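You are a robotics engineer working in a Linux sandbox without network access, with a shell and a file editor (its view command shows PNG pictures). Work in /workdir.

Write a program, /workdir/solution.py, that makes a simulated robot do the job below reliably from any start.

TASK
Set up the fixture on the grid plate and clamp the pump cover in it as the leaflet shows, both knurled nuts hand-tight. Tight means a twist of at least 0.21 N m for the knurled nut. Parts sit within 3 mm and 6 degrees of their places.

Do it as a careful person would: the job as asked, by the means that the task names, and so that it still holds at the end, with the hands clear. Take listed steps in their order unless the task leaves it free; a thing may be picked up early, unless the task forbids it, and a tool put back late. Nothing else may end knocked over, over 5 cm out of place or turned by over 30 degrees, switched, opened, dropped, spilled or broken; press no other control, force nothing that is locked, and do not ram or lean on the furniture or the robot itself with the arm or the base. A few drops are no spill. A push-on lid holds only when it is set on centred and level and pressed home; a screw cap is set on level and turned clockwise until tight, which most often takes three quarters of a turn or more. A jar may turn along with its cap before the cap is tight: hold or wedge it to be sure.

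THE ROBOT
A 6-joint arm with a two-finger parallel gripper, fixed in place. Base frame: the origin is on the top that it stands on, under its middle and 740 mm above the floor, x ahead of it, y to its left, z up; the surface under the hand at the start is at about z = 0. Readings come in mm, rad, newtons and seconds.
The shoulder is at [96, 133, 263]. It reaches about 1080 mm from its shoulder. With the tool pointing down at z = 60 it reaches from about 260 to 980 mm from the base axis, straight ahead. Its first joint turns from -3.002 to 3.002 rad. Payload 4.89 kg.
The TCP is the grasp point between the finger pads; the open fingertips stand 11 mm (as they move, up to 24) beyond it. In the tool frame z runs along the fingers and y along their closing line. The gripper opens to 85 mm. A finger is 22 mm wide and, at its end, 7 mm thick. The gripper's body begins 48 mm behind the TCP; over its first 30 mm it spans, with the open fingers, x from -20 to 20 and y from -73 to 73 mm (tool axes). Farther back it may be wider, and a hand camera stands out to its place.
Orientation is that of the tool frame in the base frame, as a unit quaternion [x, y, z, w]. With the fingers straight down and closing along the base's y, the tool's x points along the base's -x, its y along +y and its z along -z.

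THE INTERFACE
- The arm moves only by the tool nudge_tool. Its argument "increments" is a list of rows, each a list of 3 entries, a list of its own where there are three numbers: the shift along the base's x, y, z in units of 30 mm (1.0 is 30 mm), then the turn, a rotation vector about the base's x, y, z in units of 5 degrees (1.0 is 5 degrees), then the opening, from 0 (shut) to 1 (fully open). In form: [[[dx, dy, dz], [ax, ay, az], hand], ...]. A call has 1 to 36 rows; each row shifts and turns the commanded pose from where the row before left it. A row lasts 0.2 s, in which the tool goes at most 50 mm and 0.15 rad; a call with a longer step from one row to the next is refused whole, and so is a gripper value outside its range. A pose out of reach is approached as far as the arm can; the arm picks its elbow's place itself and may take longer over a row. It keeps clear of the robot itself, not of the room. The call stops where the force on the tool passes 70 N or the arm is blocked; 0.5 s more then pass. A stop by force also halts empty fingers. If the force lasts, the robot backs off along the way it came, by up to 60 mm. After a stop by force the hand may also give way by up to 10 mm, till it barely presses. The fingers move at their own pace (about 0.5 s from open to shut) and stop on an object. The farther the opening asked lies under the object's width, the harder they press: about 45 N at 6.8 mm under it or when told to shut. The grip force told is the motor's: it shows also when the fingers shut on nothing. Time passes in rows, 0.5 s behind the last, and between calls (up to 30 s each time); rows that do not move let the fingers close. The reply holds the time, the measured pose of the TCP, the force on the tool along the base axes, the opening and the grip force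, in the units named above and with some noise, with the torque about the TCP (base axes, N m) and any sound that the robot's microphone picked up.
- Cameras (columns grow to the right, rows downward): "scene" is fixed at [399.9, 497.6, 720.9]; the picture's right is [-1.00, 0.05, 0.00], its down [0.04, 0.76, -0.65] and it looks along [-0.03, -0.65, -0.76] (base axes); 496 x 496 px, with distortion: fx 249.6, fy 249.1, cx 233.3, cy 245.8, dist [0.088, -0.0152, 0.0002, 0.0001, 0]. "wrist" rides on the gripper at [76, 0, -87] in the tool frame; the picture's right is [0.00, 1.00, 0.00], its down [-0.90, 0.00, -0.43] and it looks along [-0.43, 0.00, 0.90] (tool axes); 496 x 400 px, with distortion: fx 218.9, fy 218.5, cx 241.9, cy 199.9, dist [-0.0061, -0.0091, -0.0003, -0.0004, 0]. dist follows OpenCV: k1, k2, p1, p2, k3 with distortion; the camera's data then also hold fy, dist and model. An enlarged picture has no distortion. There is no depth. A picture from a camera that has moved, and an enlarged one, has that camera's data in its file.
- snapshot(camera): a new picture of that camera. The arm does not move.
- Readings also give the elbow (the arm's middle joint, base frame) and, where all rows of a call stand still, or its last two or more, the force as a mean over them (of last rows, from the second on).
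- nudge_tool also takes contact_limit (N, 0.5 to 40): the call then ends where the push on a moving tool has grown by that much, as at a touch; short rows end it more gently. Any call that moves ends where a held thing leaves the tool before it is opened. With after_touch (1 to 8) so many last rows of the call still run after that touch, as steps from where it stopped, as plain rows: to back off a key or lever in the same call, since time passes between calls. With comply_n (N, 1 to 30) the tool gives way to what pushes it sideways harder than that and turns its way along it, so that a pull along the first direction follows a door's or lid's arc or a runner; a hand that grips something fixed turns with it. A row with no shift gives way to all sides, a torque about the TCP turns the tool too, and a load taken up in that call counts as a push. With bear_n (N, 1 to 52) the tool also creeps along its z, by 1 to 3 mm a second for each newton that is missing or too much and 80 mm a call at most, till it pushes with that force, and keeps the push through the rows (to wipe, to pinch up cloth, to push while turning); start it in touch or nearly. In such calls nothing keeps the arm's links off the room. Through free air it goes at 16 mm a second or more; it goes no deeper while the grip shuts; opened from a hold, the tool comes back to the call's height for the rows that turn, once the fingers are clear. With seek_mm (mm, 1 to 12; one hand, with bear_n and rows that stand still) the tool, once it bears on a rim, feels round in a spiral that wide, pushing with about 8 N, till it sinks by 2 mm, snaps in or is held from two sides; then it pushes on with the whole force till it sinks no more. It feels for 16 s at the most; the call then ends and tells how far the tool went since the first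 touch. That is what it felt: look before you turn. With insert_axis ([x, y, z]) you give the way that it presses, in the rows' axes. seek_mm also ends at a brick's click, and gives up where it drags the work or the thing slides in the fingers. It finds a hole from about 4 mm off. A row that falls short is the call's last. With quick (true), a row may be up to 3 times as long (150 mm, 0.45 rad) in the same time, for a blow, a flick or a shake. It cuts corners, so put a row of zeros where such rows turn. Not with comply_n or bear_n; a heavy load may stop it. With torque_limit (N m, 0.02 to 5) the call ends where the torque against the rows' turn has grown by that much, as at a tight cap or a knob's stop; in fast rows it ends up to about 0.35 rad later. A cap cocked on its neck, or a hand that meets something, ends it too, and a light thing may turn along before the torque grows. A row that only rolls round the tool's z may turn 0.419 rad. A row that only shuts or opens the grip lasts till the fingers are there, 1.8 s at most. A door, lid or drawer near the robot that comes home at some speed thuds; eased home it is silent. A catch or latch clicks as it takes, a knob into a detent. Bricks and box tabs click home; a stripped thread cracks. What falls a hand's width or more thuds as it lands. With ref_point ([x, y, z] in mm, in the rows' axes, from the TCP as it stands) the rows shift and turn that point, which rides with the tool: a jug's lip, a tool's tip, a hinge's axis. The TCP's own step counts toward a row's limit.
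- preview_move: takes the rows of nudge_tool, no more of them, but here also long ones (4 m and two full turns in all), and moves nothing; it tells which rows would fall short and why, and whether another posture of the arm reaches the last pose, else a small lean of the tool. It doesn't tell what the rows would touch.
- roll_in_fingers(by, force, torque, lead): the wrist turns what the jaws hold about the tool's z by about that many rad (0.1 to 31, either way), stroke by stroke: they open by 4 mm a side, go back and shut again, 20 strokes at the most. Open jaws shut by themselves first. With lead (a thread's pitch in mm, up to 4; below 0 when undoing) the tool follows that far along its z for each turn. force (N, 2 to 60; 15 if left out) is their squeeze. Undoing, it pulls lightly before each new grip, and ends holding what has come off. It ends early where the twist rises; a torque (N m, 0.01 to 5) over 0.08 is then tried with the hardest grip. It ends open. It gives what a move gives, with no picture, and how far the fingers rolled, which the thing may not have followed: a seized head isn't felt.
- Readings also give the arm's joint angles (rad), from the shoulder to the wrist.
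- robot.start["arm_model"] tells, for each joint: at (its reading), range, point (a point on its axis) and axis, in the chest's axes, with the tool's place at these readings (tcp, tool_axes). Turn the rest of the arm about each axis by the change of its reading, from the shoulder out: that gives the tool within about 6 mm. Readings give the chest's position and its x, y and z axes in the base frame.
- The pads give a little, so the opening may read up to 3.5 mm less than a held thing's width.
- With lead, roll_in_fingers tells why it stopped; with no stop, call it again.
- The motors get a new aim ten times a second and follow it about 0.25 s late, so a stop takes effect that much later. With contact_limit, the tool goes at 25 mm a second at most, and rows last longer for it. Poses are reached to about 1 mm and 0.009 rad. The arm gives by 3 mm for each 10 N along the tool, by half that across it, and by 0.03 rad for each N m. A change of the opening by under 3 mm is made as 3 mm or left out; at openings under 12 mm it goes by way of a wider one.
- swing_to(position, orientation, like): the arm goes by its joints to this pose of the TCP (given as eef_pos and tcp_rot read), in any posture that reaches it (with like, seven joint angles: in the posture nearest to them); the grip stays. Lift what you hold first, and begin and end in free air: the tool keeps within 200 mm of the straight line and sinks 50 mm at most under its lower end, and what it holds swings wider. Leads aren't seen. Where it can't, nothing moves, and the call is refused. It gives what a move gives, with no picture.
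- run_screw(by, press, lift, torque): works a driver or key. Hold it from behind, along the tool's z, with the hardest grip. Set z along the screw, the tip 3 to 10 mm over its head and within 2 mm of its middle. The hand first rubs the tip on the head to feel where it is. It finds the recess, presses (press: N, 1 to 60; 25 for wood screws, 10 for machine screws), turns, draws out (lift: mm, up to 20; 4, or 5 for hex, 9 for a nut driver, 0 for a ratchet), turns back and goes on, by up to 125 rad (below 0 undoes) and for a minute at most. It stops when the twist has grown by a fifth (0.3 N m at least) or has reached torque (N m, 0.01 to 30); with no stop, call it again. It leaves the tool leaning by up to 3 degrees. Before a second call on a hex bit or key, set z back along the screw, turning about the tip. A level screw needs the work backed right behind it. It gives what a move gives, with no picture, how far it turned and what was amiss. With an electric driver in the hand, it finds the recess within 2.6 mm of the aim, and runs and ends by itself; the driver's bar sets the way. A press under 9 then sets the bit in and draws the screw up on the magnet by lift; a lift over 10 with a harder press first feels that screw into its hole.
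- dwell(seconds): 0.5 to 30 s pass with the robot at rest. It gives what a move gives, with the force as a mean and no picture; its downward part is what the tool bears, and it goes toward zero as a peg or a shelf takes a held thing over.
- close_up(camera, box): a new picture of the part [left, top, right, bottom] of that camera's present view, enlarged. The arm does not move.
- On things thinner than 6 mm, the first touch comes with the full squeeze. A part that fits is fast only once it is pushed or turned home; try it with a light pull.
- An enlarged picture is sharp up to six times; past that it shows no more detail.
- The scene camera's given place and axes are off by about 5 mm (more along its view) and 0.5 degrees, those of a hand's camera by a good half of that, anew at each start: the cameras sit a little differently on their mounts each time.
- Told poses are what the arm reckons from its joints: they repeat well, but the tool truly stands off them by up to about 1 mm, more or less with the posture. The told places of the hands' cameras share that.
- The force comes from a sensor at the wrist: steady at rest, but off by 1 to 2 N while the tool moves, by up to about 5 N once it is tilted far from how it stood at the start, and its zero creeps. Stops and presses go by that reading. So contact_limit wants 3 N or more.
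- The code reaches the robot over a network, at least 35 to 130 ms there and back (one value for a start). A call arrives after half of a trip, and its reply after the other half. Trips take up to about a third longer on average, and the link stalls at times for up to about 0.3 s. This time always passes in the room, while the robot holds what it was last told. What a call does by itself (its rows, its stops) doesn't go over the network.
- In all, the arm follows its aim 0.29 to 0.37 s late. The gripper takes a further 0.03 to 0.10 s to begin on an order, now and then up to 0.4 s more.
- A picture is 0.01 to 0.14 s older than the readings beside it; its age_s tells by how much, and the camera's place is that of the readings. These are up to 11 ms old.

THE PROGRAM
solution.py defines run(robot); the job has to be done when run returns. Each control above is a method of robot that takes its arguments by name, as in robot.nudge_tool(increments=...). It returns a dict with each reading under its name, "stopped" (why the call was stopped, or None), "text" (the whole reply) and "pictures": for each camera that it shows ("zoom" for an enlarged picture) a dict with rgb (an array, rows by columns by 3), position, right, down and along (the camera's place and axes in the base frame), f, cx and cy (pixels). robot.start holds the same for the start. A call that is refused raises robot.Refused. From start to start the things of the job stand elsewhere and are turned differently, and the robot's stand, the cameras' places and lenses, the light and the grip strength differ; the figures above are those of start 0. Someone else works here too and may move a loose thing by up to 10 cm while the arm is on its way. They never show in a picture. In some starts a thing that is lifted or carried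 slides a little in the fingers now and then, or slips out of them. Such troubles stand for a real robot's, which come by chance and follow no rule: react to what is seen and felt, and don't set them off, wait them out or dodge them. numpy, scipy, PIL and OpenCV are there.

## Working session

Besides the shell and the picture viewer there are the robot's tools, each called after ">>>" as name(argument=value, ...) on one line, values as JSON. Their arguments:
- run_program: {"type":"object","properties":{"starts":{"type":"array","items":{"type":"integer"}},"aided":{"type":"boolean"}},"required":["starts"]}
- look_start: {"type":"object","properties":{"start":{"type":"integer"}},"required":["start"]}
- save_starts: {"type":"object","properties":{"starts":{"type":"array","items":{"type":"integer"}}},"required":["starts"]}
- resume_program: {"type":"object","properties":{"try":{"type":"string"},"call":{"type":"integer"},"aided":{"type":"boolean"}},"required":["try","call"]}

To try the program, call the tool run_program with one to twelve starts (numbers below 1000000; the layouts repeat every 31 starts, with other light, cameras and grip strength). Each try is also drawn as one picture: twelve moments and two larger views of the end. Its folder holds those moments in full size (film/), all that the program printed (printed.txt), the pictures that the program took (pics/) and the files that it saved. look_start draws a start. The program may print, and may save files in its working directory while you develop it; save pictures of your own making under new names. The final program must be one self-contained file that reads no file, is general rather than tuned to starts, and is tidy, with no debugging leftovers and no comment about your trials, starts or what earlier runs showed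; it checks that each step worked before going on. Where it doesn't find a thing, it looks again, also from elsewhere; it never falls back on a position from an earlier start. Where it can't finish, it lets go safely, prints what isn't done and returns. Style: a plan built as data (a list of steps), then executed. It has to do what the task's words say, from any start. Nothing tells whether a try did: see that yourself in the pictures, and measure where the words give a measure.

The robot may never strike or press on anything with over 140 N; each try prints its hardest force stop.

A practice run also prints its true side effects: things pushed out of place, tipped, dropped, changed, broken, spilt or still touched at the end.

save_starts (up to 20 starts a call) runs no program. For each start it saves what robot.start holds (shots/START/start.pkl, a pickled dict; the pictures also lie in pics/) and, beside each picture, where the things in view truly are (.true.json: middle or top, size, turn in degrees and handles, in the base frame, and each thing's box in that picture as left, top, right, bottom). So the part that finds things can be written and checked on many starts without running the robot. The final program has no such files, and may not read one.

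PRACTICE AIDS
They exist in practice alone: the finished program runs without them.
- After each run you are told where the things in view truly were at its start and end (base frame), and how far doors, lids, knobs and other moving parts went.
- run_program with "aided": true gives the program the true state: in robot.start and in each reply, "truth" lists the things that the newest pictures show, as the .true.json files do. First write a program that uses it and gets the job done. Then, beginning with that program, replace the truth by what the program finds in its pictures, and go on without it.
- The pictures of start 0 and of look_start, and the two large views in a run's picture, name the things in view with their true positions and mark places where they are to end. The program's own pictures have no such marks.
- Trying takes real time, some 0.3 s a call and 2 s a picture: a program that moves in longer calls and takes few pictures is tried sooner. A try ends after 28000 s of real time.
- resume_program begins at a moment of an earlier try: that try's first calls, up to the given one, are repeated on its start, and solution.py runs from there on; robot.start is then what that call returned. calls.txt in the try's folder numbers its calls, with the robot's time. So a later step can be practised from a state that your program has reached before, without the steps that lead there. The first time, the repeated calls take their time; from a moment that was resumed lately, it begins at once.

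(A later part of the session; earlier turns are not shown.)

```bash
            floors = [floor_of(kind, up), floor_of(kind, up_at_goal)]
            if goal.is_seat and up[2] < 0.7:
                floors[1] = (UP, kind.floor - 6)
            hold, length = bite(kind, turn, grip, floors)
            tool = thing.at @ hold
            if (length < 3 or not self.arm.posture(shifted(tool, 90 * UP))
                    or any(np.abs(tool - other)[:3].dot((10, 10, 10, 0.2)).max() < 4 for other in refused)):
                continue
            gap = self.gap(tool, kind.width + 6)
            merit = comfort(gap) + min(length, 8) - cost
            if merit + comfort(10) > best.merit:
                merit += self.placing(kind, inverse(hold), goal, tool)[0]
                merit -= 0.4 * abs(self.arm.posture(tool).roll)
                opening = kind.width + np.clip(gap + 4, 6, 14)
                best = max(best, Grasp(merit, thing, hold, opening, goal), key=first)
        return best


E
cat > src/50_job.py <<'E'
# ---------------------------------------------------------------- looking

SEEN = 0.5  # the agreement from which a part counts as seen


class Scout:
    """Takes the hand from place to place, and finds things with its camera."""

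    def __init__(self, arm):
        self.arm, self.eye, self.cell = arm, Eye(arm), None
        self.stations, self.views = [], []

    def bearing(self, point):
        return np.arctan2(*(point - self.arm.base)[1::-1])

    def travel(self, goal, opening, load=None):
        """Up, across and down to goal; by way of the plate if there is no straight way."""
        arm, room = self.arm, Room(self.arm, self.cell)
        try:
            poses = room.way(goal, opening or arm.opening, load)
        except Trouble:
            hub = self.cell.plate[:3, 3] + 220 * UP
            arm.follow(room.way(hand_pose(hub, self.bearing(hub)), arm.opening, load))
            poses = room.way(goal, opening or arm.opening, load)
        if poses[0][2, 3] > arm.at[2, 3] + 1:
            arm.go(poses[0], stride=15 if load else 40)
        arm.follow(poses[1:], opening)
        if poses[-1][2, 3] > goal[2, 3] + 1:
            arm.go(goal, stride=20)

    def view(self, points, margin, yaw, distance, slant):
        """A view of the points from about that side, distance and slant."""
        room, middle = Room(self.arm, self.cell), np.atleast_2d(points).mean(0)
        options = product((0, 0.25, 0.6), within(165, 15) * DEG, within(40, 10) * DEG)
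        for farther, turn, lean in sorted(options, key=lambda o: np.abs(o) @ (2, 1, 2)):
            tool = self.eye.stand(middle, yaw + turn, distance * (1 + farther), slant * DEG, lean)
            if room.gap(tool, FULL_OPENING, under=20) > 20 and abs(self.arm.posture(tool).roll) < 2.7:
                self.travel(tool, FULL_OPENING)
                return self.eye.look(points, margin)
        raise Trouble("there is no place to look from")

    def pair(self, points, margin, distance, slant):
        """Two views of the points from different sides."""
        bearing = self.bearing(np.atleast_2d(points).mean(0))
        side = 1 if wrap(yaw_of(self.arm.at) + np.pi - bearing) > 0 else -1
        return [self.view(points, margin, bearing + turn * DEG, distance, slant)
                for turn in (55 * side, -55 * side)]

    # -- the workplace

    def explore(self):
        """Find the plate, the leaflet and the parts, and fit the camera to the plate."""
        self.cell = cell = Cell(self.find_plate())
        self.lay_out_stations()
        for reach in (500, 800):
            self.survey(reach)
            leaflet, share = Ground(self.views, cell.plate).leaflet()
            if DEBUG: say('leaflet', pp(leaflet), share)
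            if share > 0.75:
                break
        else:
            raise Trouble("the leaflet was not found")
        cell.leaflet = carry(leaflet, LEAFLET)
        self.measure_plate()
        self.identify(self.views, fallen=False)
        if cell.missing():
            self.survey(800)
            self.identify(self.views, fallen=False)
        cell.ground = Ground(self.views, cell.plate)
        pegs = [PEG.cloud + (*thing.at[:2, 3], cell.table) for thing in cell.things
                if thing.at[2, 3] > cell.table + PEG_SHOULDER / 2]
        cell.furniture = np.concatenate([cell.ground.blocks(cell.things), *pegs])

    def find_plate(self):
        arm, eye = self.arm, self.eye
        arm.go(shifted(arm.at, UP * max(400 - arm.at[2, 3], 1)), FULL_OPENING)
        for bearing in np.radians([-15, -65, 35, -115, 85]):
            arm.go(eye.stand(carry(upright(arm.base * (1, 1, 0), bearing), (440, 0, 0)), bearing, 500))
            plate, share = find_grid(eye.shoot((0, 0), (eye.size[0], CLEAR_ROWS)), PLATE_THICK)
            if share > 0.3:
                arm.go(eye.stand(plate[:3, 3], self.bearing(plate[:3, 3]), 420, 3 * DEG))
                view = eye.look(plate[:3, 3], 200)
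                plate, share = find_grid(view, PLATE_THICK)
                if DEBUG: say('grid', share, pp(plate))
                if share > 0.6:
                    eye.take_table_colour(view, plate)
                    return plate
        raise Trouble("the grid plate was not found")

    def lay_out_stations(self):
        """Places to survey, to and fro on arcs round the robot."""
        base, ahead = np.r_[self.arm.base[:2], self.cell.table], self.bearing(self.cell.plate[:3, 3])
        self.stations = [carry(upright(base, ahead + side * turn), (radius, 0, 0))
                         for radius, side in ((330, 1), (590, -1), (850, 1))
                         for turn in within(1.7, 270 / (radius + 60))]
        self.views = []

    def survey(self, reach):
        """Add views of the stations that are left within that reach of the plate."""
        distances = apart(np.reshape(self.stations, (-1, 3)), self.cell.plate[:3, 3])
        for station in [s for s, distance in zip(self.stations, distances) if distance < reach]:
            self.views.append(self.view(station, 195, self.bearing(station), 440, 3))
        self.stations = [s for s, distance in zip(self.stations, distances) if distance >= reach]

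    def measure_plate(self):
        """Feel the plate's height, fit it and the camera to views, and find its labelled side."""
        arm, cell, plate = self.arm, self.cell, self.cell.plate
        ahead = self.bearing(plate[:3, 3])
        views, marks = [], {}
        for yaw in sorted(yaw_of(plate) + np.arange(4) * np.pi / 2, key=lambda y: wrap(y - ahead)):
            views.append(self.view(carry(plate, GRID), 12, yaw, 250, 8))
            side = -round(np.sin(yaw - yaw_of(plate)))
            if side:
                face = lattice([-70, 70], [65 * side, 30 * side], [-20, 0])
                marks[side] = self.view(carry(plate, face), 12, yaw, 290, 34)
        touch = hand_pose(carry(plate, (20, 20, fingertip(0))), ahead)
        self.travel(shifted(touch, 40 * UP), 1)
        arm.go(shifted(touch, 12 * UP), 0)
        if arm.go(shifted(touch, -10 * UP), stride=1.5, contact_limit=5):
            raise Trouble("the plate's top was not felt")
        top = arm.at[2, 3] - fingertip(0)
        arm.go(shifted(touch, 60 * UP))
        plate, share = self.eye.calibrate(views + list(marks.values()), plate, top)
        lettering = {side: view.detail(carry(plate, lattice(within(45, 0.4), [65 * side],
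                                                            within(4, 0.4) - 11)).reshape(-1, 21, 3))
                     for side, view in marks.items()}
        if DEBUG: say('calibrated', pp(plate), share, pp(self.eye.correction)); say('label', np.array([lettering[1], lettering[-1]]) * 100)
        if share < 0.7 or max(lettering.values()) < 2 * min(lettering.values()):
            raise Trouble("the plate's holes or its label could not be made out")
        cell.plate = plate @ upright((0, 0, 0), np.pi * (lettering[1] > lettering[-1]))

    # -- the parts

    def identify(self, views, fallen, spots=None):
        """Take in the missing parts that the views show, at the spots or where their colour is."""
        cell, inspected = self.cell, []
        for _ in range(3):
            sightings = [(*cell.examine(views, name, spot, fallen), name) for name in cell.missing()
                         for spot in (cell.blobs(views, name) if spots is None else spots)]
            sightings = [(score, Thing(name, at)) for score, at, name in sightings if score > SEEN]
            before = len(cell.things)
            for score, thing in sorted(sightings, key=first, reverse=True):
                if (thing.name not in cell.missing() or not cell.is_free(thing) or len(inspected) > 11
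                        or any(apart(thing.middle, spot) < 8 for spot in inspected)):
                    continue
                doubtful = fallen or score < 0.75 or any(
                    other.name != thing.name and rival > score - 0.15
                    and apart(other.middle, thing.middle) < 12 for rival, other in sightings)
                if DEBUG: say('sighting', thing.name, score, thing.middle, tilt_of(thing.at) / DEG, 'doubtful' * doubtful)
                if doubtful:
                    inspected.append(thing.middle)
                    thing = self.inspect(thing, fallen)
                if thing:
                    cell.things.append(thing)
                    if DEBUG: tell(self.eye, thing)
            if len(cell.things) == before:
                break

    def inspect(self, sighted, fallen):
        """The missing part that two close views show where one was sighted, if any."""
        cell, spot = self.cell, sighted.middle
        views = self.pair(spot, 25 + np.ptp(sighted.shape.cloud, axis=0).max() / 2, 200, 22)
        fits = [(*cell.examine(views, name, spot, fallen, 14), name) for name in cell.missing()
                if KINDS[name].colour == sighted.kind.colour]
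        if DEBUG: say('  inspect', views[0].index, [(n, round(float(s), 2), round(tilt_of(a) / DEG)) for s, a, n in fits])
        score, at, name = max(fits, key=first)
        return Thing(name, at) if score > SEEN and cell.is_free(Thing(name, at)) else None

    def search(self, lead):
        """Look for the missing parts round the lead, then on the plate, then everywhere."""
        cell = self.cell
        self.identify(self.pair(np.r_[lead[:2], cell.table], 170, 380, 10), fallen=True)
        if cell.missing():
            views = self.pair(carry(cell.plate, GRID), 45, 300, 12)
            self.identify(views, fallen=True)
            spots = carry(cell.plate, lattice(within(160, 40), within(60, 30), [10]))
            self.identify(views, True, spots)
        if cell.missing():
            self.lay_out_stations()
        for reach in (500, 800):
            if cell.missing():
                self.survey(reach)
                self.identify(self.views, fallen=True)

    def locate(self, thing, views=None, reach=7):
        """How well the thing shows at about its place, and its pose, from where the hand is."""
        views = views or [self.eye.look(thing.cloud, reach + 3)]
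        lying = np.sin(tilt_of(thing.at)) > 0.2
        turns = within(8, 4) * DEG if thing.kind.repeat or lying else [0]
        guesses = [turned(thing.at, turn * UP, thing.middle) for turn in turns]
        score, at = seek(views, thing.kind, guesses, lattice(*2 * [within(reach, 0.5)], [0]),
                         (2, 2, 0.2, 0.003, 0.003, 0.05))
        if DEBUG: say('locate', thing.name, views[0].index, score, at[:3, 3] - thing.at[:3, 3]); tell(self.eye, Thing(thing.name, at))
        return score, at


# ---------------------------------------------------------------- handling

NUT_START = 7.5  # how far over its seat a nut stands before it is turned


class Load(Thing):
    """A part in the fingers; held is its pose in the tool's frame."""

    def __init__(self, thing, view):
        super().__init__(thing.name, thing.at)
        self.held = inverse(view.tool) @ thing.at
        self.score, self.shown = self._fit(view, [self.held], 1)

    def _fit(self, view, guesses, reach):
        axes = view.tool[:3, :3]
        shifts = lattice(within(2 * reach, 0.5), within(1, 0.5), within(reach, 0.5)) @ axes.T
        spread = (2, 0.5, 2, 0.02, 0.06, 0.04 if self.kind.repeat else 0.02)
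        score, at = seek([view], self.kind, [view.tool @ held for held in guesses], shifts, spread, axes)
        return score, inverse(view.tool) @ at

    def follow(self, view):
        """Find how the part has slid in the fingers since the last view."""
        score, shown = self._fit(view, [self.shown], 1)
        grip = (fingertip(self.kind.width) - 6) * UP
        if score < self.score - 0.08 or np.linalg.norm((shown - self.shown)[:3, 3]) > 1:
            guesses = [shifted(turned(self.shown @ upright((0, 0, 0), spin), (0, pitch, 0), grip), sag * UP)
                       for sag in (0, 8, 16) for pitch in within(16, 8) * DEG
                       for spin in (within(12, 4) * DEG if self.kind.repeat else [0])]
            score, shown = max((score, shown), self._fit(view, guesses, 4), key=first)
        if DEBUG: say('in hand', view.index, score, 'was', self.score, carry(shown, self.shape.middle) - carry(self.shown, self.shape.middle), np.degrees(rotvec(shown @ inverse(self.shown))))
        if score < 0.8 * SEEN:
            raise Trouble(f"the {self.name} can't be made out in the fingers")
        self.held, self.shown = shown @ inverse(self.shown) @ self.held, shown
        if DEBUG: tell(view.eye, Thing(self.name, view.tool @ self.held))

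    @property
    def is_straight(self):
        return -self.held[2, 2] > np.cos(3 * DEG) and apart(carry(self.held, self.shape.middle), UP) < 2


class Job:
    """Carries out the plan's steps, and keeps track of those that are done."""

    def __init__(self, robot):
        self.arm = Arm(robot)
        self.scout = Scout(self.arm)
        self.done, self.load, self.lead, self.refused = {}, None, None, []

    @property
    def cell(self):
        return self.scout.cell

    def work(self):
        self.scout.explore()
        self.lead = self.cell.plate[:3, 3]
        for _ in range(ATTEMPTS):
            step = next((step for step in PLAN if step not in self.done), None)
            if self.arm.state["time"] > TIME_ALLOWED or step is None and self.review():
                break
            if step:
                try:
                    self.attempt(step)
                except Trouble as trouble:
                    print(f"{step.kind}: {trouble}")
                    if DEBUG: say('TROUBLE', trouble)
                    self.let_go()
                    self.review()

    def attempt(self, step):
        """Take one part as far towards the step's seat as one grasp can."""
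        if DEBUG: say('=====', step.kind, step.seat, self.arm.state['time'])
        if self.cell.missing():
            self.scout.search(self.lead)
        seat = self.seat(step)
        things = sorted((thing for thing in self.cell.things
                         if thing.name == step.kind and thing not in self.done.values()),
                        key=lambda thing: apart(thing.middle, seat.place))
        if not things:
            raise Trouble("it was not found")
        if step.action == "fit" and self.is_seated(things[0], seat):
            self.done[step] = things[0]
            return
        grasp = self.choose(step, things)
        self.lead = grasp.thing.middle
        if not self.approach(grasp):
            return
        self.grip(grasp)
        if not grasp.goal.is_seat:
            self.set_down([grasp.goal])
            return
        at = self.insert(step, seat)
        if step.action == "screw":
            self.tighten(at)
        thing = self.release(at)
        score, thing.at = self.scout.locate(thing)
        if score < 0.8 * SEEN or not self.is_seated(thing, seat):
            raise Trouble("it is not seen in its seat")
        self.cell.things.append(thing)
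        self.done[step], self.refused = thing, []

    # -- choices

    def seat(self, step):
        repeat = KINDS[step.kind].repeat
        yaws = np.arange(0, 2 * np.pi, repeat) if repeat else ROUND
        return Goal(carry(self.cell.plate, step.seat), yaw_of(self.cell.plate) + step.yaw + yaws, 0, True)

    @staticmethod
    def is_seated(thing, seat, above=2.0):
        """Whether the thing stands on the seat's axis, at most that far above it."""
        askew = np.abs(wrap(seat.yaws - yaw_of(thing.at))).min() * bool(thing.kind.repeat)
        return (apart(thing.at[:3, 3], seat.place) < 2.5 and thing.at[2, 3] < seat.place[2] + above
                and max(tilt_of(thing.at), askew) < 4 * DEG)

    def clearings(self, near, tilts):
        """Goals on free parts of the table; a lying part is to lie across the arm's way."""
        spots = list(self.cell.ground.clearings(self.cell.things, self.arm.base, near))
        for tilt, spot in product(tilts, spots):
            across = self.scout.bearing(spot) + np.pi / 2 + np.add.outer((0, np.pi), within(0.3, 0.3))
            yield Goal(spot, across.ravel() if 45 < tilt < 135 else ROUND, tilt * DEG, False)

    def choose(self, step, things):
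        """A grasp that takes one of the things to its seat, or else makes it easier to take."""
        kind, seat = KINDS[step.kind], self.seat(step)
        is_post = step.seat[2] < 0
        rooms = [Room(self.arm, self.cell, thing) for thing in things]
        for thing, room in zip(things, rooms):
            if tilt_of(thing.at) < (135 if is_post else 45) * DEG:
                grasp = room.grasp(thing, seat, step.action == "screw", self.refused)
                if grasp.hold is not None:
                    return grasp
        for thing, room in zip(things, rooms):
            tilt = tilt_of(thing.at) / DEG
            tilts = [rest for rest in (kind.rests[1:] if is_post else (0, 35, *kind.rests[1:]))
                     if tilt - 135 < rest < tilt + 30]
            for goal in self.clearings(thing.middle, tilts):
                grasp = room.grasp(thing, goal, False, self.refused)
                if grasp.hold is not None:
                    return grasp
        self.refused = []
        self.cell.things.remove(things[0])
        self.lead = things[0].middle
        raise Trouble("there is no way to take hold of it")

    # -- moves

    def backed_off(self, tool, thing):
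        """The tool's pose drawn back till the fingertips are clear of the thing."""
        local = carry(inverse(tool), thing.cloud)
        nearest = local[np.abs(local[:, 0]) < 25, 2].min()
        return tool @ pose((nearest - fingertip(thing.kind.width) - 12) * UP)

    def approach(self, grasp):
        """Bring the hand over the thing. Tells whether that stands where it was last seen."""
        thing = grasp.thing
        if DEBUG: say('grasp', thing.name, grasp.merit, 'lean', np.degrees(np.arccos(-(thing.at @ grasp.hold)[2, 2])), 'tip', carry(grasp.hold, fingertip(thing.kind.width) * UP), 'open', grasp.opening, grasp.goal.place, grasp.goal.tilt / DEG)
        self.refused.append(thing.at @ grasp.hold)
        self.scout.travel(self.backed_off(thing.at @ grasp.hold, thing), grasp.opening)
        self.refused.pop()
        for _ in range(3):
            score, at = self.scout.locate(thing)
            if score < SEEN:
                break
            moved, thing.at = apart(at[:3, 3], thing.at[:3, 3]), at
            if moved < 2:
                return True
            self.arm.go(self.backed_off(at @ grasp.hold, thing))
        self.cell.things.remove(thing)
        return False

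    def grip(self, grasp):
        arm, thing = self.arm, grasp.thing
        tool = thing.at @ grasp.hold
        arm.aim(self.backed_off(tool, thing), 1.0)
        self.cell.things.remove(thing)
        if not arm.go(tool, stride=5, contact_limit=6):
            if np.linalg.norm(arm.at[:3, 3] - tool[:3, 3]) > 4:
                self.refused.append(tool)
                raise Trouble("the fingers met something on their way to it")
            arm.go(shifted(arm.at, UP))
        arm.still(2, 0)
        view = self.scout.eye.look(thing.cloud, 8)
        score, thing.at = self.scout.locate(thing, [view], 4)
        if abs(arm.opening - thing.kind.width + 1) > 3 or score < 0.8 * SEEN:
            raise Trouble("the fingers did not close on it")
        self.load = Load(thing, view)

    def bring(self, goals, height):
        """Carry the load to that height over the first goal that suits it; gives its pose there."""
        arm, load = self.arm, self.load
        for goal in goals:
            at = Room(arm, self.cell).placing(load.kind, load.held, goal, arm.at)[1]
            if at is not None:
                self.scout.travel(shifted(at @ inverse(load.held), height * UP), None, load)
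                return at
        raise Trouble("there is no room to put it down as it is held")

    def see_load(self):
        load = self.load
        load.follow(self.scout.eye.look(carry(self.arm.at @ load.held, load.shape.cloud), 12))

    def insert(self, step, seat):
        """Lower the load into its seat, feeling for it if need be; gives its pose there."""
        arm, load, kind = self.arm, self.load, self.load.kind
        load.at = arm.at @ load.held
        entered = self.is_seated(load, seat, kind.entry)
        at = shifted(load.at, (seat.place - load.at[:3, 3]) * UP)
        for _ in range(3):
            if not entered:
                if apart(arm.at[:3, 3], seat.place) > 45 or load.at[2, 3] < seat.place[2] + kind.entry:
                    at = self.bring([seat], kind.entry + 10)
                self.see_load()
                if step.action == "screw" and not load.is_straight:
                    raise Trouble("it has slid askew in the fingers")
                arm.aim(shifted(at @ inverse(load.held), (kind.entry + 3) * UP), 0.5)
            tool = at @ inverse(load.held)
            tips = carry(inverse(at) @ tool, hand_corners(kind.width)[:16])[:, 2].min()
            end = NUT_START if step.action == "screw" else max(kind.floor - 1.5 - tips, 0)
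            if arm.at[2, 3] > tool[2, 3] + end - 1:
                arm.go(shifted(tool, (end - 2 * (end in (0, NUT_START))) * UP), stride=2, contact_limit=8)
            if arm.at[2, 3] > tool[2, 3] + end + 1.5:
                arm.still(2, bear_n=12, seek_mm=4, insert_axis=[0, 0, -1])
            if DEBUG: say('depth', (arm.at - tool)[:3, 3], 'end', end)
            if arm.at[2, 3] < tool[2, 3] + end + 1.5:
                return at
            entered = False
            arm.go(shifted(arm.at, (tool[2, 3] + kind.entry + 10 - arm.at[2, 3]) * UP), stride=8)
            load.at = arm.at @ load.held
        raise Trouble("it does not go into its seat")

    def tighten(self, at):
        """Run the nut down till the twist asked for is reached."""
        arm, load, self.load = self.arm, self.load, None
        for _ in range(5):
            stopped = arm.call("roll_in_fingers", by=2 if DEBUG and QUICK else 31, force=20, torque=TIGHT,
                               lead=THREAD_PITCH)["stopped"]
            left = (arm.at @ load.held)[2, 3] - at[2, 3]
            if DEBUG: say('left', left)
            if DEBUG and QUICK: at[2, 3] += left; self.load = load; return
            if stopped or left < -3:
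                break
        if "torque asked" not in (stopped or "") or left > 2:
            arm.call("roll_in_fingers", by=-2, force=30, lead=-THREAD_PITCH)
            raise Trouble("it did not run down tight")
        self.load = load

    def set_down(self, goals):
        """Put the load on the table."""
        at = self.bring(goals, 20)
        self.arm.go(shifted(at @ inverse(self.load.held), -8 * UP), stride=2.5, contact_limit=5)
        self.cell.things.append(self.release(self.cell.settled(self.load.kind, at)))

    def release(self, at):
        """Open the fingers and draw them back from the load, which has that pose."""
        thing, self.load, self.lead = Thing(self.load.name, at), None, at[:3, 3]
        self.arm.still(1, thing.kind.width + 8)
        self.arm.go(self.backed_off(self.arm.at, thing), stride=10)
        return thing

    def let_go(self):
        """After a trouble: put down what is still held, and lift the hand clear."""
        arm, load = self.arm, self.load
        self.lead = arm.at[:3, 3]
        if load and arm.opening > 4:
            try:
                self.set_down(self.clearings(self.lead, load.kind.rests))
            except Trouble:
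                if self.load and arm.opening > 4:
                    arm.go(shifted(arm.at, (self.cell.table - arm.at[2, 3]) * UP), stride=4, contact_limit=5)
                self.lead = arm.at[:3, 3]
        self.load = None
        if arm.grip < arm.opening or arm.opening < 4:
            arm.still(1, arm.opening + 8)
        if arm.at[2, 3] < 150:
            arm.go(shifted(arm.at @ pose(-25 * UP), 25 * UP), stride=10)

    def review(self):
        """Check the fitted parts that lie open to view. Tells whether all are in their seats."""
        uncovered = [step for step, thing in self.done.items() if not any(
            other.middle[2] > thing.middle[2] and apart(other.cloud, thing.middle).min() < 8
            for other in self.done.values())]
        bearing = self.scout.bearing(self.cell.plate[:3, 3])
        for turn in (0, 1.2, -1.2):
            if uncovered:
                points = np.concatenate([self.done[step].cloud for step in uncovered])
                box = lattice(*zip(points.min(0), points.max(0)))
                view = self.scout.view(box, 12, bearing + turn, 260, 10)
                for step in uncovered[:]:
                    score, at = self.scout.locate(self.done[step], [view], 4)
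                    if score > SEEN and self.is_seated(Thing(step.kind, at), self.seat(step)):
                        uncovered.remove(step)
        for step in uncovered:
            print(f"{step.kind}: it has left its seat")
            self.cell.things.remove(self.done.pop(step))
        return not uncovered


def run(robot):
    job = Job(robot)
    try:
        job.work()
    except Trouble as trouble:
        print(f"Stopped: {trouble}")
    try:
        if job.cell:
            job.let_go()
    except Trouble as trouble:
        print(f"The hand could not be lifted clear: {trouble}")
    for step in PLAN:
        if step not in job.done:
            print(f"Not done: {step.action} the {step.kind} at {step.seat[:2]}")
    if len(job.done) == len(PLAN):
        print("The fixture is set up and the cover is clamped.")
E
python - <<'E'
e=open('/workdir/src/40_eye.py').read()
e=e.replace('''    def blobs(self, kind''','''    def detail(self, points):
        """How much fine print there is on a face, given as a plan of its points."""
        face = self.sample(np.log(self.rgb.mean(2) + 8), self.project(points))
        return np.median(np.abs(cv2.GaussianBlur(face, (0, 0), 1.5) - cv2.GaussianBlur(face, (0, 0), 6)))

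    def blobs(self, kind''')
e=e.replace('''        for cloud in known:
''','''        for cloud in known:
            cloud = cloud[carry(inverse(self.camera), cloud)[:, 2] > 20]
            if not len(cloud):
                continue
''')
open('/workdir/src/40_eye.py','w').write(e)
E
cat > src/05_debug.py <<'E'
DEBUG = True
QUICK = True
import pickle as _pk
_count = [0]
def keep_view(view, reply):
    view.index = _count[0]; _count[0] += 1
    view.eye.truth = reply.get("truth")
    _pk.dump(dict(pic=reply["pictures"]["zoom"], mount=view.eye.mount, opening=view.opening, truth=reply.get("truth"), corr=view.eye.correction, time=view.eye.arm.state["time"]), open("view%03d.pkl" % view.index, "wb"))
def log(*a):
    with open("log.txt", "a") as f:
        print(*[np.round(np.float64(x), 2).tolist() if isinstance(x, (np.ndarray, float, np.floating)) else x for x in a], file=f)
say = log
def pp(T):
    return np.r_[T[:3, 3], np.degrees(rotvec(T))].round(2).tolist()
def tell(eye, thing):
    c = [t for t in getattr(eye, 'truth', None) or [] if t['name'] == thing.name]
    if c:
        t = min(c, key=lambda t: np.linalg.norm(thing.middle - t['centre']))
        say('    truth', t['centre'], t['yaw'], t['tilt'], 'err', thing.middle - t['centre'], 'tilt', tilt_of(thing.at) / DEG)

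E
cat build.sh; sh build.sh; python -c "import time;t=time.time();exec(open('solution.py').read());print(time.time()-t)"; wc -l solution.py
```

```text
#!/bin/sh
cd /workdir; cat src/[0-9]*.py > solution.py; python3 -c "import ast;ast.parse(open('solution.py').read())"
0.629082202911377
1670 solution.py
```

```bash
cd /workdir; ls; cat build.sh; wc -l src/*.py solution.py
```

```text
build.sh
dev
old
pics
runs
shots
solution.py
src
start0
#!/bin/sh
cd /workdir; cat src/[0-9]*.py > solution.py; python3 -c "import ast;ast.parse(open('solution.py').read())"
    53 src/00_head.py
    20 src/05_debug.py
   201 src/10_geom.py
    74 src/20_things.py
   163 src/30_arm.py
   420 src/40_eye.py
    90 src/45_cell.py
   140 src/48_room.py
   509 src/50_job.py
  1670 solution.py
  3340 total
```

```bash
cd /workdir; cat src/00_head.py src/05_debug.py src/10_geom.py src/20_things.py
```

```text
"""Set up the pump cover fixture on the grid plate and clamp the cover in it.

Lengths are in mm and angles in rad. A pose is a 4 x 4 matrix. The plate's frame has its
origin in the middle of its top face, x to the right and y to the back as the leaflet draws
it (the labelled side is the front). A part's frame has its origin under its middle, z up.
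"""
from collections import Counter, namedtuple
from functools import cached_property
from itertools import product, repeat
from operator import itemgetter

import cv2
import numpy as np
from scipy.ndimage import map_coordinates
from scipy.optimize import least_squares
from scipy.spatial import KDTree
from scipy.spatial.transform import Rotation

UP = np.array([0.0, 0.0, 1.0])
DEG = np.pi / 180
first = itemgetter(0)

# ---------------------------------------------------------------- the plan

Step = namedtuple("Step", "action kind seat yaw")

PLAN = [
    Step("fit", "rest pad", (-40, 40, -14), 0),
    Step("fit", "rest pad", (40, -40, -14), 0),
    Step("fit", "locating pin", (40, 40, -14), 0),
    Step("fit", "locating pin", (-40, -40, -14), 0),
    Step("fit", "pump cover", (0, 0, 14), 0),
    Step("fit", "heel post", (-120, 0, -14), 0),
    Step("fit", "heel post", (120, 0, -14), 0),
    Step("fit", "clamp strap", (-86, 0, 28), 0),
    Step("fit", "clamp strap", (86, 0, 28), np.pi),
    Step("fit", "thick washer", (-80, 0, 40), 0),
    Step("fit", "thick washer", (80, 0, 40), 0),
    Step("screw", "knurled nut", (-80, 0, 46), 0),
    Step("screw", "knurled nut", (80, 0, 46), 0),
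    Step("fit", "datum ball", (120, -40, -14), 0),
]


TIGHT = 0.35  # N m, the twist to which the nuts are turned
ATTEMPTS = 45  # at all steps together
TIME_ALLOWED = 3000  # s


class Trouble(Exception):
    """A move or a check went wrong; the step can be tried again."""


DEBUG = True
QUICK = True
import pickle as _pk
_count = [0]
def keep_view(view, reply):
    view.index = _count[0]; _count[0] += 1
    view.eye.truth = reply.get("truth")
    _pk.dump(dict(pic=reply["pictures"]["zoom"], mount=view.eye.mount, opening=view.opening, truth=reply.get("truth"), corr=view.eye.correction, time=view.eye.arm.state["time"]), open("view%03d.pkl" % view.index, "wb"))
def log(*a):
    with open("log.txt", "a") as f:
        print(*[np.round(np.float64(x), 2).tolist() if isinstance(x, (np.ndarray, float, np.floating)) else x for x in a], file=f)
say = log
def pp(T):
    return np.r_[T[:3, 3], np.degrees(rotvec(T))].round(2).tolist()
def tell(eye, thing):
    c = [t for t in getattr(eye, 'truth', None) or [] if t['name'] == thing.name]
    if c:
        t = min(c, key=lambda t: np.linalg.norm(thing.middle - t['centre']))
        say('    truth', t['centre'], t['yaw'], t['tilt'], 'err', thing.middle - t['centre'], 'tilt', tilt_of(thing.at) / DEG)

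# ---------------------------------------------------------------- geometry

def pose(place=(0, 0, 0), turn=(0, 0, 0)):
    """The pose with that place and that rotation vector."""
    matrix = np.eye(4)
    matrix[:3, :3] = Rotation.from_rotvec(turn).as_matrix()
    matrix[:3, 3] = place
    return matrix


def upright(place, yaw=0.0):
    return pose(place, yaw * UP)


def inverse(matrix):
    return np.linalg.inv(matrix)


def carry(matrix, points):
    """Points of a frame, in the frame that its pose is given in."""
    return np.asarray(points, float) @ matrix[:3, :3].T + matrix[:3, 3]


def shifted(matrix, by):
    return pose(by) @ matrix


def turned(matrix, turn, about):
    return pose(about, turn) @ pose(-np.asarray(about, float)) @ matrix


def rotvec(matrix):
    return Rotation.from_matrix(matrix[:3, :3]).as_rotvec()


def unit(vectors):
    return vectors / (np.linalg.norm(vectors, axis=-1, keepdims=True) + 1e-12)


def swing(start, end):
    """The rotation vector that takes one direction to another by the shortest way."""
    normal = np.cross(start, end)
    return unit(normal) * np.arctan2(np.linalg.norm(normal), np.dot(start, end))


def wrap(angle):
    return (angle + np.pi) % (2 * np.pi) - np.pi


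def yaw_of(matrix):
    return np.arctan2(matrix[1, 0], matrix[0, 0])


def tilt_of(matrix):
    return np.arccos(np.clip(matrix[2, 2], -1, 1))


def tipped(place, yaw, tilt):
    """The pose whose z has tipped by that much towards yaw."""
    return upright(place, yaw) @ pose(turn=(0, tilt, 0))


def hand_pose(place, yaw, lean=0.0):
    """Fingers down and the camera on the side away from yaw; a lean lifts the camera."""
    return tipped(place, yaw, np.pi + lean)


def lattice(*ranges):
    """All points whose coordinates are taken from these ranges."""
    return np.stack(np.meshgrid(*ranges, indexing="ij"), -1).reshape(-1, len(ranges)).astype(float)


def within(reach, step=1.0):
    """Numbers a step apart from -reach to reach, with 0 among them."""
    return step * np.arange(-int(reach / step), int(reach / step) + 1)


def apart(a, b):
    """How far points are apart, seen from above."""
    return np.linalg.norm(np.asarray(a)[..., :2] - np.asarray(b)[..., :2], axis=-1)


def ring(centre, radius, spacing=1.5):
    """Points and tangents (n x 2 x 3) of a level circle."""
    count = int(np.clip(2 * np.pi * radius / spacing, 16, 64))
    angle = np.linspace(0, 2 * np.pi, count, endpoint=False)
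    out = np.c_[np.cos(angle), np.sin(angle), 0 * angle]
    return np.stack([np.asarray(centre) + radius * out, np.cross(UP, out)], 1)


def line(start, end, spacing=1.5):
    """Points and tangents (n x 2 x 3) of a straight edge."""
    start, way = np.asarray(start, float), np.subtract(end, start)
    count = int(np.clip(np.linalg.norm(way) / spacing, 1, 40))
    points = start + np.outer((np.arange(count) + 0.5) / count, way)
    return np.stack([points, np.tile(unit(way), (count, 1))], 1)


def loop(corners):
    return np.concatenate([line(a, b) for a, b in zip(corners, np.roll(corners, -1, 0))])


def octagon(x, y, cut):
    return [(x, cut - y), (x, y - cut), (x - cut, y), (cut - x, y),
            (-x, y - cut), (-x, cut - y), (cut - x, -y), (x - cut, -y)]


class Shape:
    """A solid made of a turned profile, a flat convex slab and a ball, less its holes.

    profile: (radius, z) from the foot up; slab: (corners anticlockwise, bottom, top);
    holes: (x, y, radius, z of the mouth); ball: (radius, z).
    """

    def __init__(self, profile=None, slab=None, holes=(), ball=None, chamfer=0.8):
        self.profile = None if profile is None else np.array(profile, float)
        self.slab, self.holes, self.ball = slab, holes, ball
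        creases = [ring((0, 0, z), r) for r, z in profile or ()]
        if slab:
            corners = np.array(slab[0], float)
            self.sides = unit(np.roll(corners, -1, 0) - corners) @ [[0, -1], [1, 0]]
            self.reach = (self.sides * corners).sum(1)
            before = np.roll(self.sides, 1, 0)
            mitre = (self.sides + before) / (1 + (self.sides * before).sum(1))[:, None]
            for inset, z in ((0, slab[1]), (0, slab[2] - chamfer), (chamfer, slab[2])):
                creases.append(loop(np.c_[corners - inset * mitre, np.full(len(corners), z)]))
        for x, y, r, z in holes:
            creases += [ring((x, y, z - chamfer), r), ring((x, y, z), r + chamfer)]
        self.chamfer = chamfer
        self.creases = np.concatenate(creases)
        self.cloud = np.concatenate([self.creases[::2, 0], *self._skin()])
        low, high = self.cloud.min(0), self.cloud.max(0)
        self.box = np.array([[low * (1, 0, 1), high]])
        self.middle = (low + high) / 2 * UP
        inner = lattice(*np.linspace(low, high, 12)[1:-1].T)
        inner = inner[self.contains(inner, 1.2)]
        self.core = inner[np.linspace(0, len(inner) - 1, 40).astype(int)]

    def _skin(self):
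        """Points on the faces between the creases."""
        if self.profile is not None:
            for z in np.arange(self.profile[0, 1] + 4, self.profile[-1, 1], 6):
                yield ring((0, 0, z), self._girth(z), 4)[:, 0]
        if self.slab:
            corners, _, top = self.slab
            grid = lattice(*(within(reach, 5) for reach in np.max(corners, 0)), [top])
            yield grid[(grid[:, :2] @ self.sides.T <= self.reach).all(1)]
        if self.ball:
            radius, z = self.ball
            for angle in (-0.7, 0, 0.7, 1.5):
                yield ring((0, 0, z + radius * np.sin(angle)), radius * np.cos(angle), 4)[:, 0]

    def _girth(self, z):
        heights = self.profile[:, 1] + 1e-6 * np.arange(len(self.profile))
        return np.interp(z, heights, self.profile[:, 0], left=0, right=0)

    def contains(self, points, skin=0.05):
        xy, z = points[..., :2], points[..., 2]
        solid = np.zeros(z.shape, bool)
        if self.profile is not None:
            solid |= np.linalg.norm(xy, axis=-1) < self._girth(z) - skin
        if self.slab:
            inset = skin + np.maximum(0, z - self.slab[2] + self.chamfer)
            solid |= (((xy @ self.sides.T - self.reach).max(-1) < -inset)
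                      & (z > self.slab[1]) & (z < self.slab[2]))
        if self.ball:
            solid |= np.linalg.norm(points - self.ball[1] * UP, axis=-1) < self.ball[0] - skin
        for x, y, r, mouth in self.holes:
            flare = np.clip(z - mouth + self.chamfer, 0, self.chamfer)
            solid &= np.linalg.norm(xy - (x, y), axis=-1) > r + flare + skin
        return solid

    def _limbs(self, eye):
        """Where the round faces turn away from the eye."""
        if self.profile is not None:
            bearing, distance = np.arctan2(eye[1], eye[0]), np.hypot(*eye[:2]) + 1e-9
            for (r0, z0), (r1, z1) in zip(self.profile, self.profile[1:]):
                if z1 - z0 > 2:
                    cosine = (r0 + (r1 - r0) / (z1 - z0) * (eye[2] - z0)) / distance
                    for side in (-1, 1) if abs(cosine) < 0.9 else ():
                        angle = bearing + side * np.arccos(cosine)
                        out = np.array([np.cos(angle), np.sin(angle), 0])
                        yield line(r0 * out + z0 * UP, r1 * out + z1 * UP, 2)
        if self.ball:
            centre = self.ball[1] * UP
            facing = pose(turn=swing(UP, unit(eye - centre)))[:3, :3]
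            yield ring((0, 0, 0), self.ball[0]) @ facing.T + [centre, (0, 0, 0)]

    def edges(self, eye):
        """Points and tangents of the edges that can be seen from eye."""
        edges = np.concatenate([self.creases, *self._limbs(eye)])
        steps = np.geomspace(0.3, 60, 20)[:, None]
        rays = edges[:, :1] + unit(eye - edges[:, :1]) * steps
        return edges[~self.contains(rays).any(1)]

    def resting(self, at, spot):
        """The pose turned like at, with the shape's middle over spot and its underside on it."""
        lowest = carry(at, self.cloud)[:, 2].min()
        return shifted(at, spot - np.r_[carry(at, self.middle)[:2], lowest])


# ---------------------------------------------------------------- the things

PLATE_THICK = 22
STUD_TOP = 55
THREAD_PITCH = 1.25
STUDS = [(-80, 0, 0), (80, 0, 0)]
GRID = np.array([(x, y, 0) for x in range(-120, 121, 40) for y in (-40, 0, 40)
                 if (x, y, 0) not in STUDS], float)
GRID_RIMS = np.concatenate([ring(hole - depth * UP, radius) for hole in GRID
                            for radius, depth in ((6.2, 0.9), (7.1, 0))])
PLATE = Shape(slab=(octagon(145, 65, 4), -PLATE_THICK, 0))
PLATE_TABS = Shape(slab=(octagon(166, 12, 1), -PLATE_THICK, -10))
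STUD = Shape([(7.5, 0), (7.5, 6), (4, 6), (4, STUD_TOP - 2), (3, STUD_TOP)])
PEG_SHOULDER = 14  # the washers wait on pegs
PEG = Shape([(7, 0), (7, PEG_SHOULDER), (3.2, PEG_SHOULDER), (3.2, 20)])
LEAFLET_WIDTH = 420  # a tent card, with its origin in the middle of its front foot
LEAFLET = np.array([(x, y, z) for x in within(LEAFLET_WIDTH / 2, 15) for foot in (0, 193)
                    for y, z in np.linspace((foot, 0), (150, 265), 21)])

# width: across the grip; band: the heights between which it can be gripped;
# floor: the least height of the fingertips; entry: how far over its seat it meets the fixture;
# rests: the tilts at which it can lie, in degrees; repeat: the turn after which it looks
# the same (0 for round parts); grips: where along its x it can be gripped.
Kind = namedtuple("Kind", "shape colour width band floor entry rests repeat grips",
                  defaults=(0, (0,)))

KINDS = {
    "rest pad": Kind(
        Shape([(4.5, 0), (5.5, 1.2), (5.5, 14), (10, 14), (10, 27), (9, 28)]),
        "grey", 20, (14, 27), 16.5, 14, (0, 90, 180)),
    "locating pin": Kind(
        Shape([(4.7, 0), (5.9, 1.5), (5.9, 14), (10, 14), (10, 28), (5, 28), (5, 37), (3.3, 40)]),
        "brass", 20, (14, 28), 16.5, 14, (0, 90)),
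    "heel post": Kind(
        Shape([(4.5, 0), (5.4, 1.2), (5.4, 14), (10, 14), (10, 42), (4, 42), (4, 48), (2.3, 51)]),
        "red", 20, (14, 42), 17, 14, (0, 90)),
    "datum ball": Kind(
        Shape([(4.9, 0), (5.9, 1.2), (5.9, 14), (9, 14), (9, 24), (3.9, 24), (3.9, 35)],
              ball=(8, 42)),
        "grey", 18, (14, 24), 16, 14, (0, 93)),
    "pump cover": Kind(
        Shape([(21, 14), (21, 33), (20, 34)], (octagon(55, 55, 8), 0, 14),
              [(40, 40, 5.3, 14), (-40, -40, 5.3, 14), (40, -40, 3.2, 14), (-40, 40, 3.2, 14),
               (0, 0, 11, 34)]),
        "grey", 42, (14, 33), 16.5, 12, (0,), np.pi),
    "clamp strap": Kind(
        Shape(slab=([(-46, -12), (32, -12), (46, -6), (46, 6), (32, 12), (-46, 12)], 0, 12),
              holes=[(6, 0, 4.7, 12), (-34, 0, 4.7, 12)]),
        "blue", 24, (0, 12), 2.5, STUD_TOP - 28, (0,), 2 * np.pi, (0, -16, 16, -32)),
    "thick washer": Kind(
        Shape([(11, 0), (11, 5.4), (10.4, 6)], holes=[(0, 0, 4.25, 6)], chamfer=0.6),
        "grey", 22, (0, 6), 0.8, STUD_TOP - 40, (0, 90)),
    "knurled nut": Kind(
        Shape([(10, 0), (10, 4), (15.7, 4), (15.7, 17.2), (15.1, 18)], holes=[(0, 0, 4.1, 18)],
              chamfer=0.3),
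        "grey", 31.5, (4, 17.5), 4.5, STUD_TOP - 46, (0, 90, 180)),
}


class Thing:
    """A part, where it was last seen."""

    def __init__(self, name, at):
        self.name, self.kind, self.shape, self.at = name, KINDS[name], KINDS[name].shape, at

    @property
    def middle(self):
        return carry(self.at, self.shape.middle)

    @property
    def cloud(self):
        return carry(self.at, self.shape.cloud)
```

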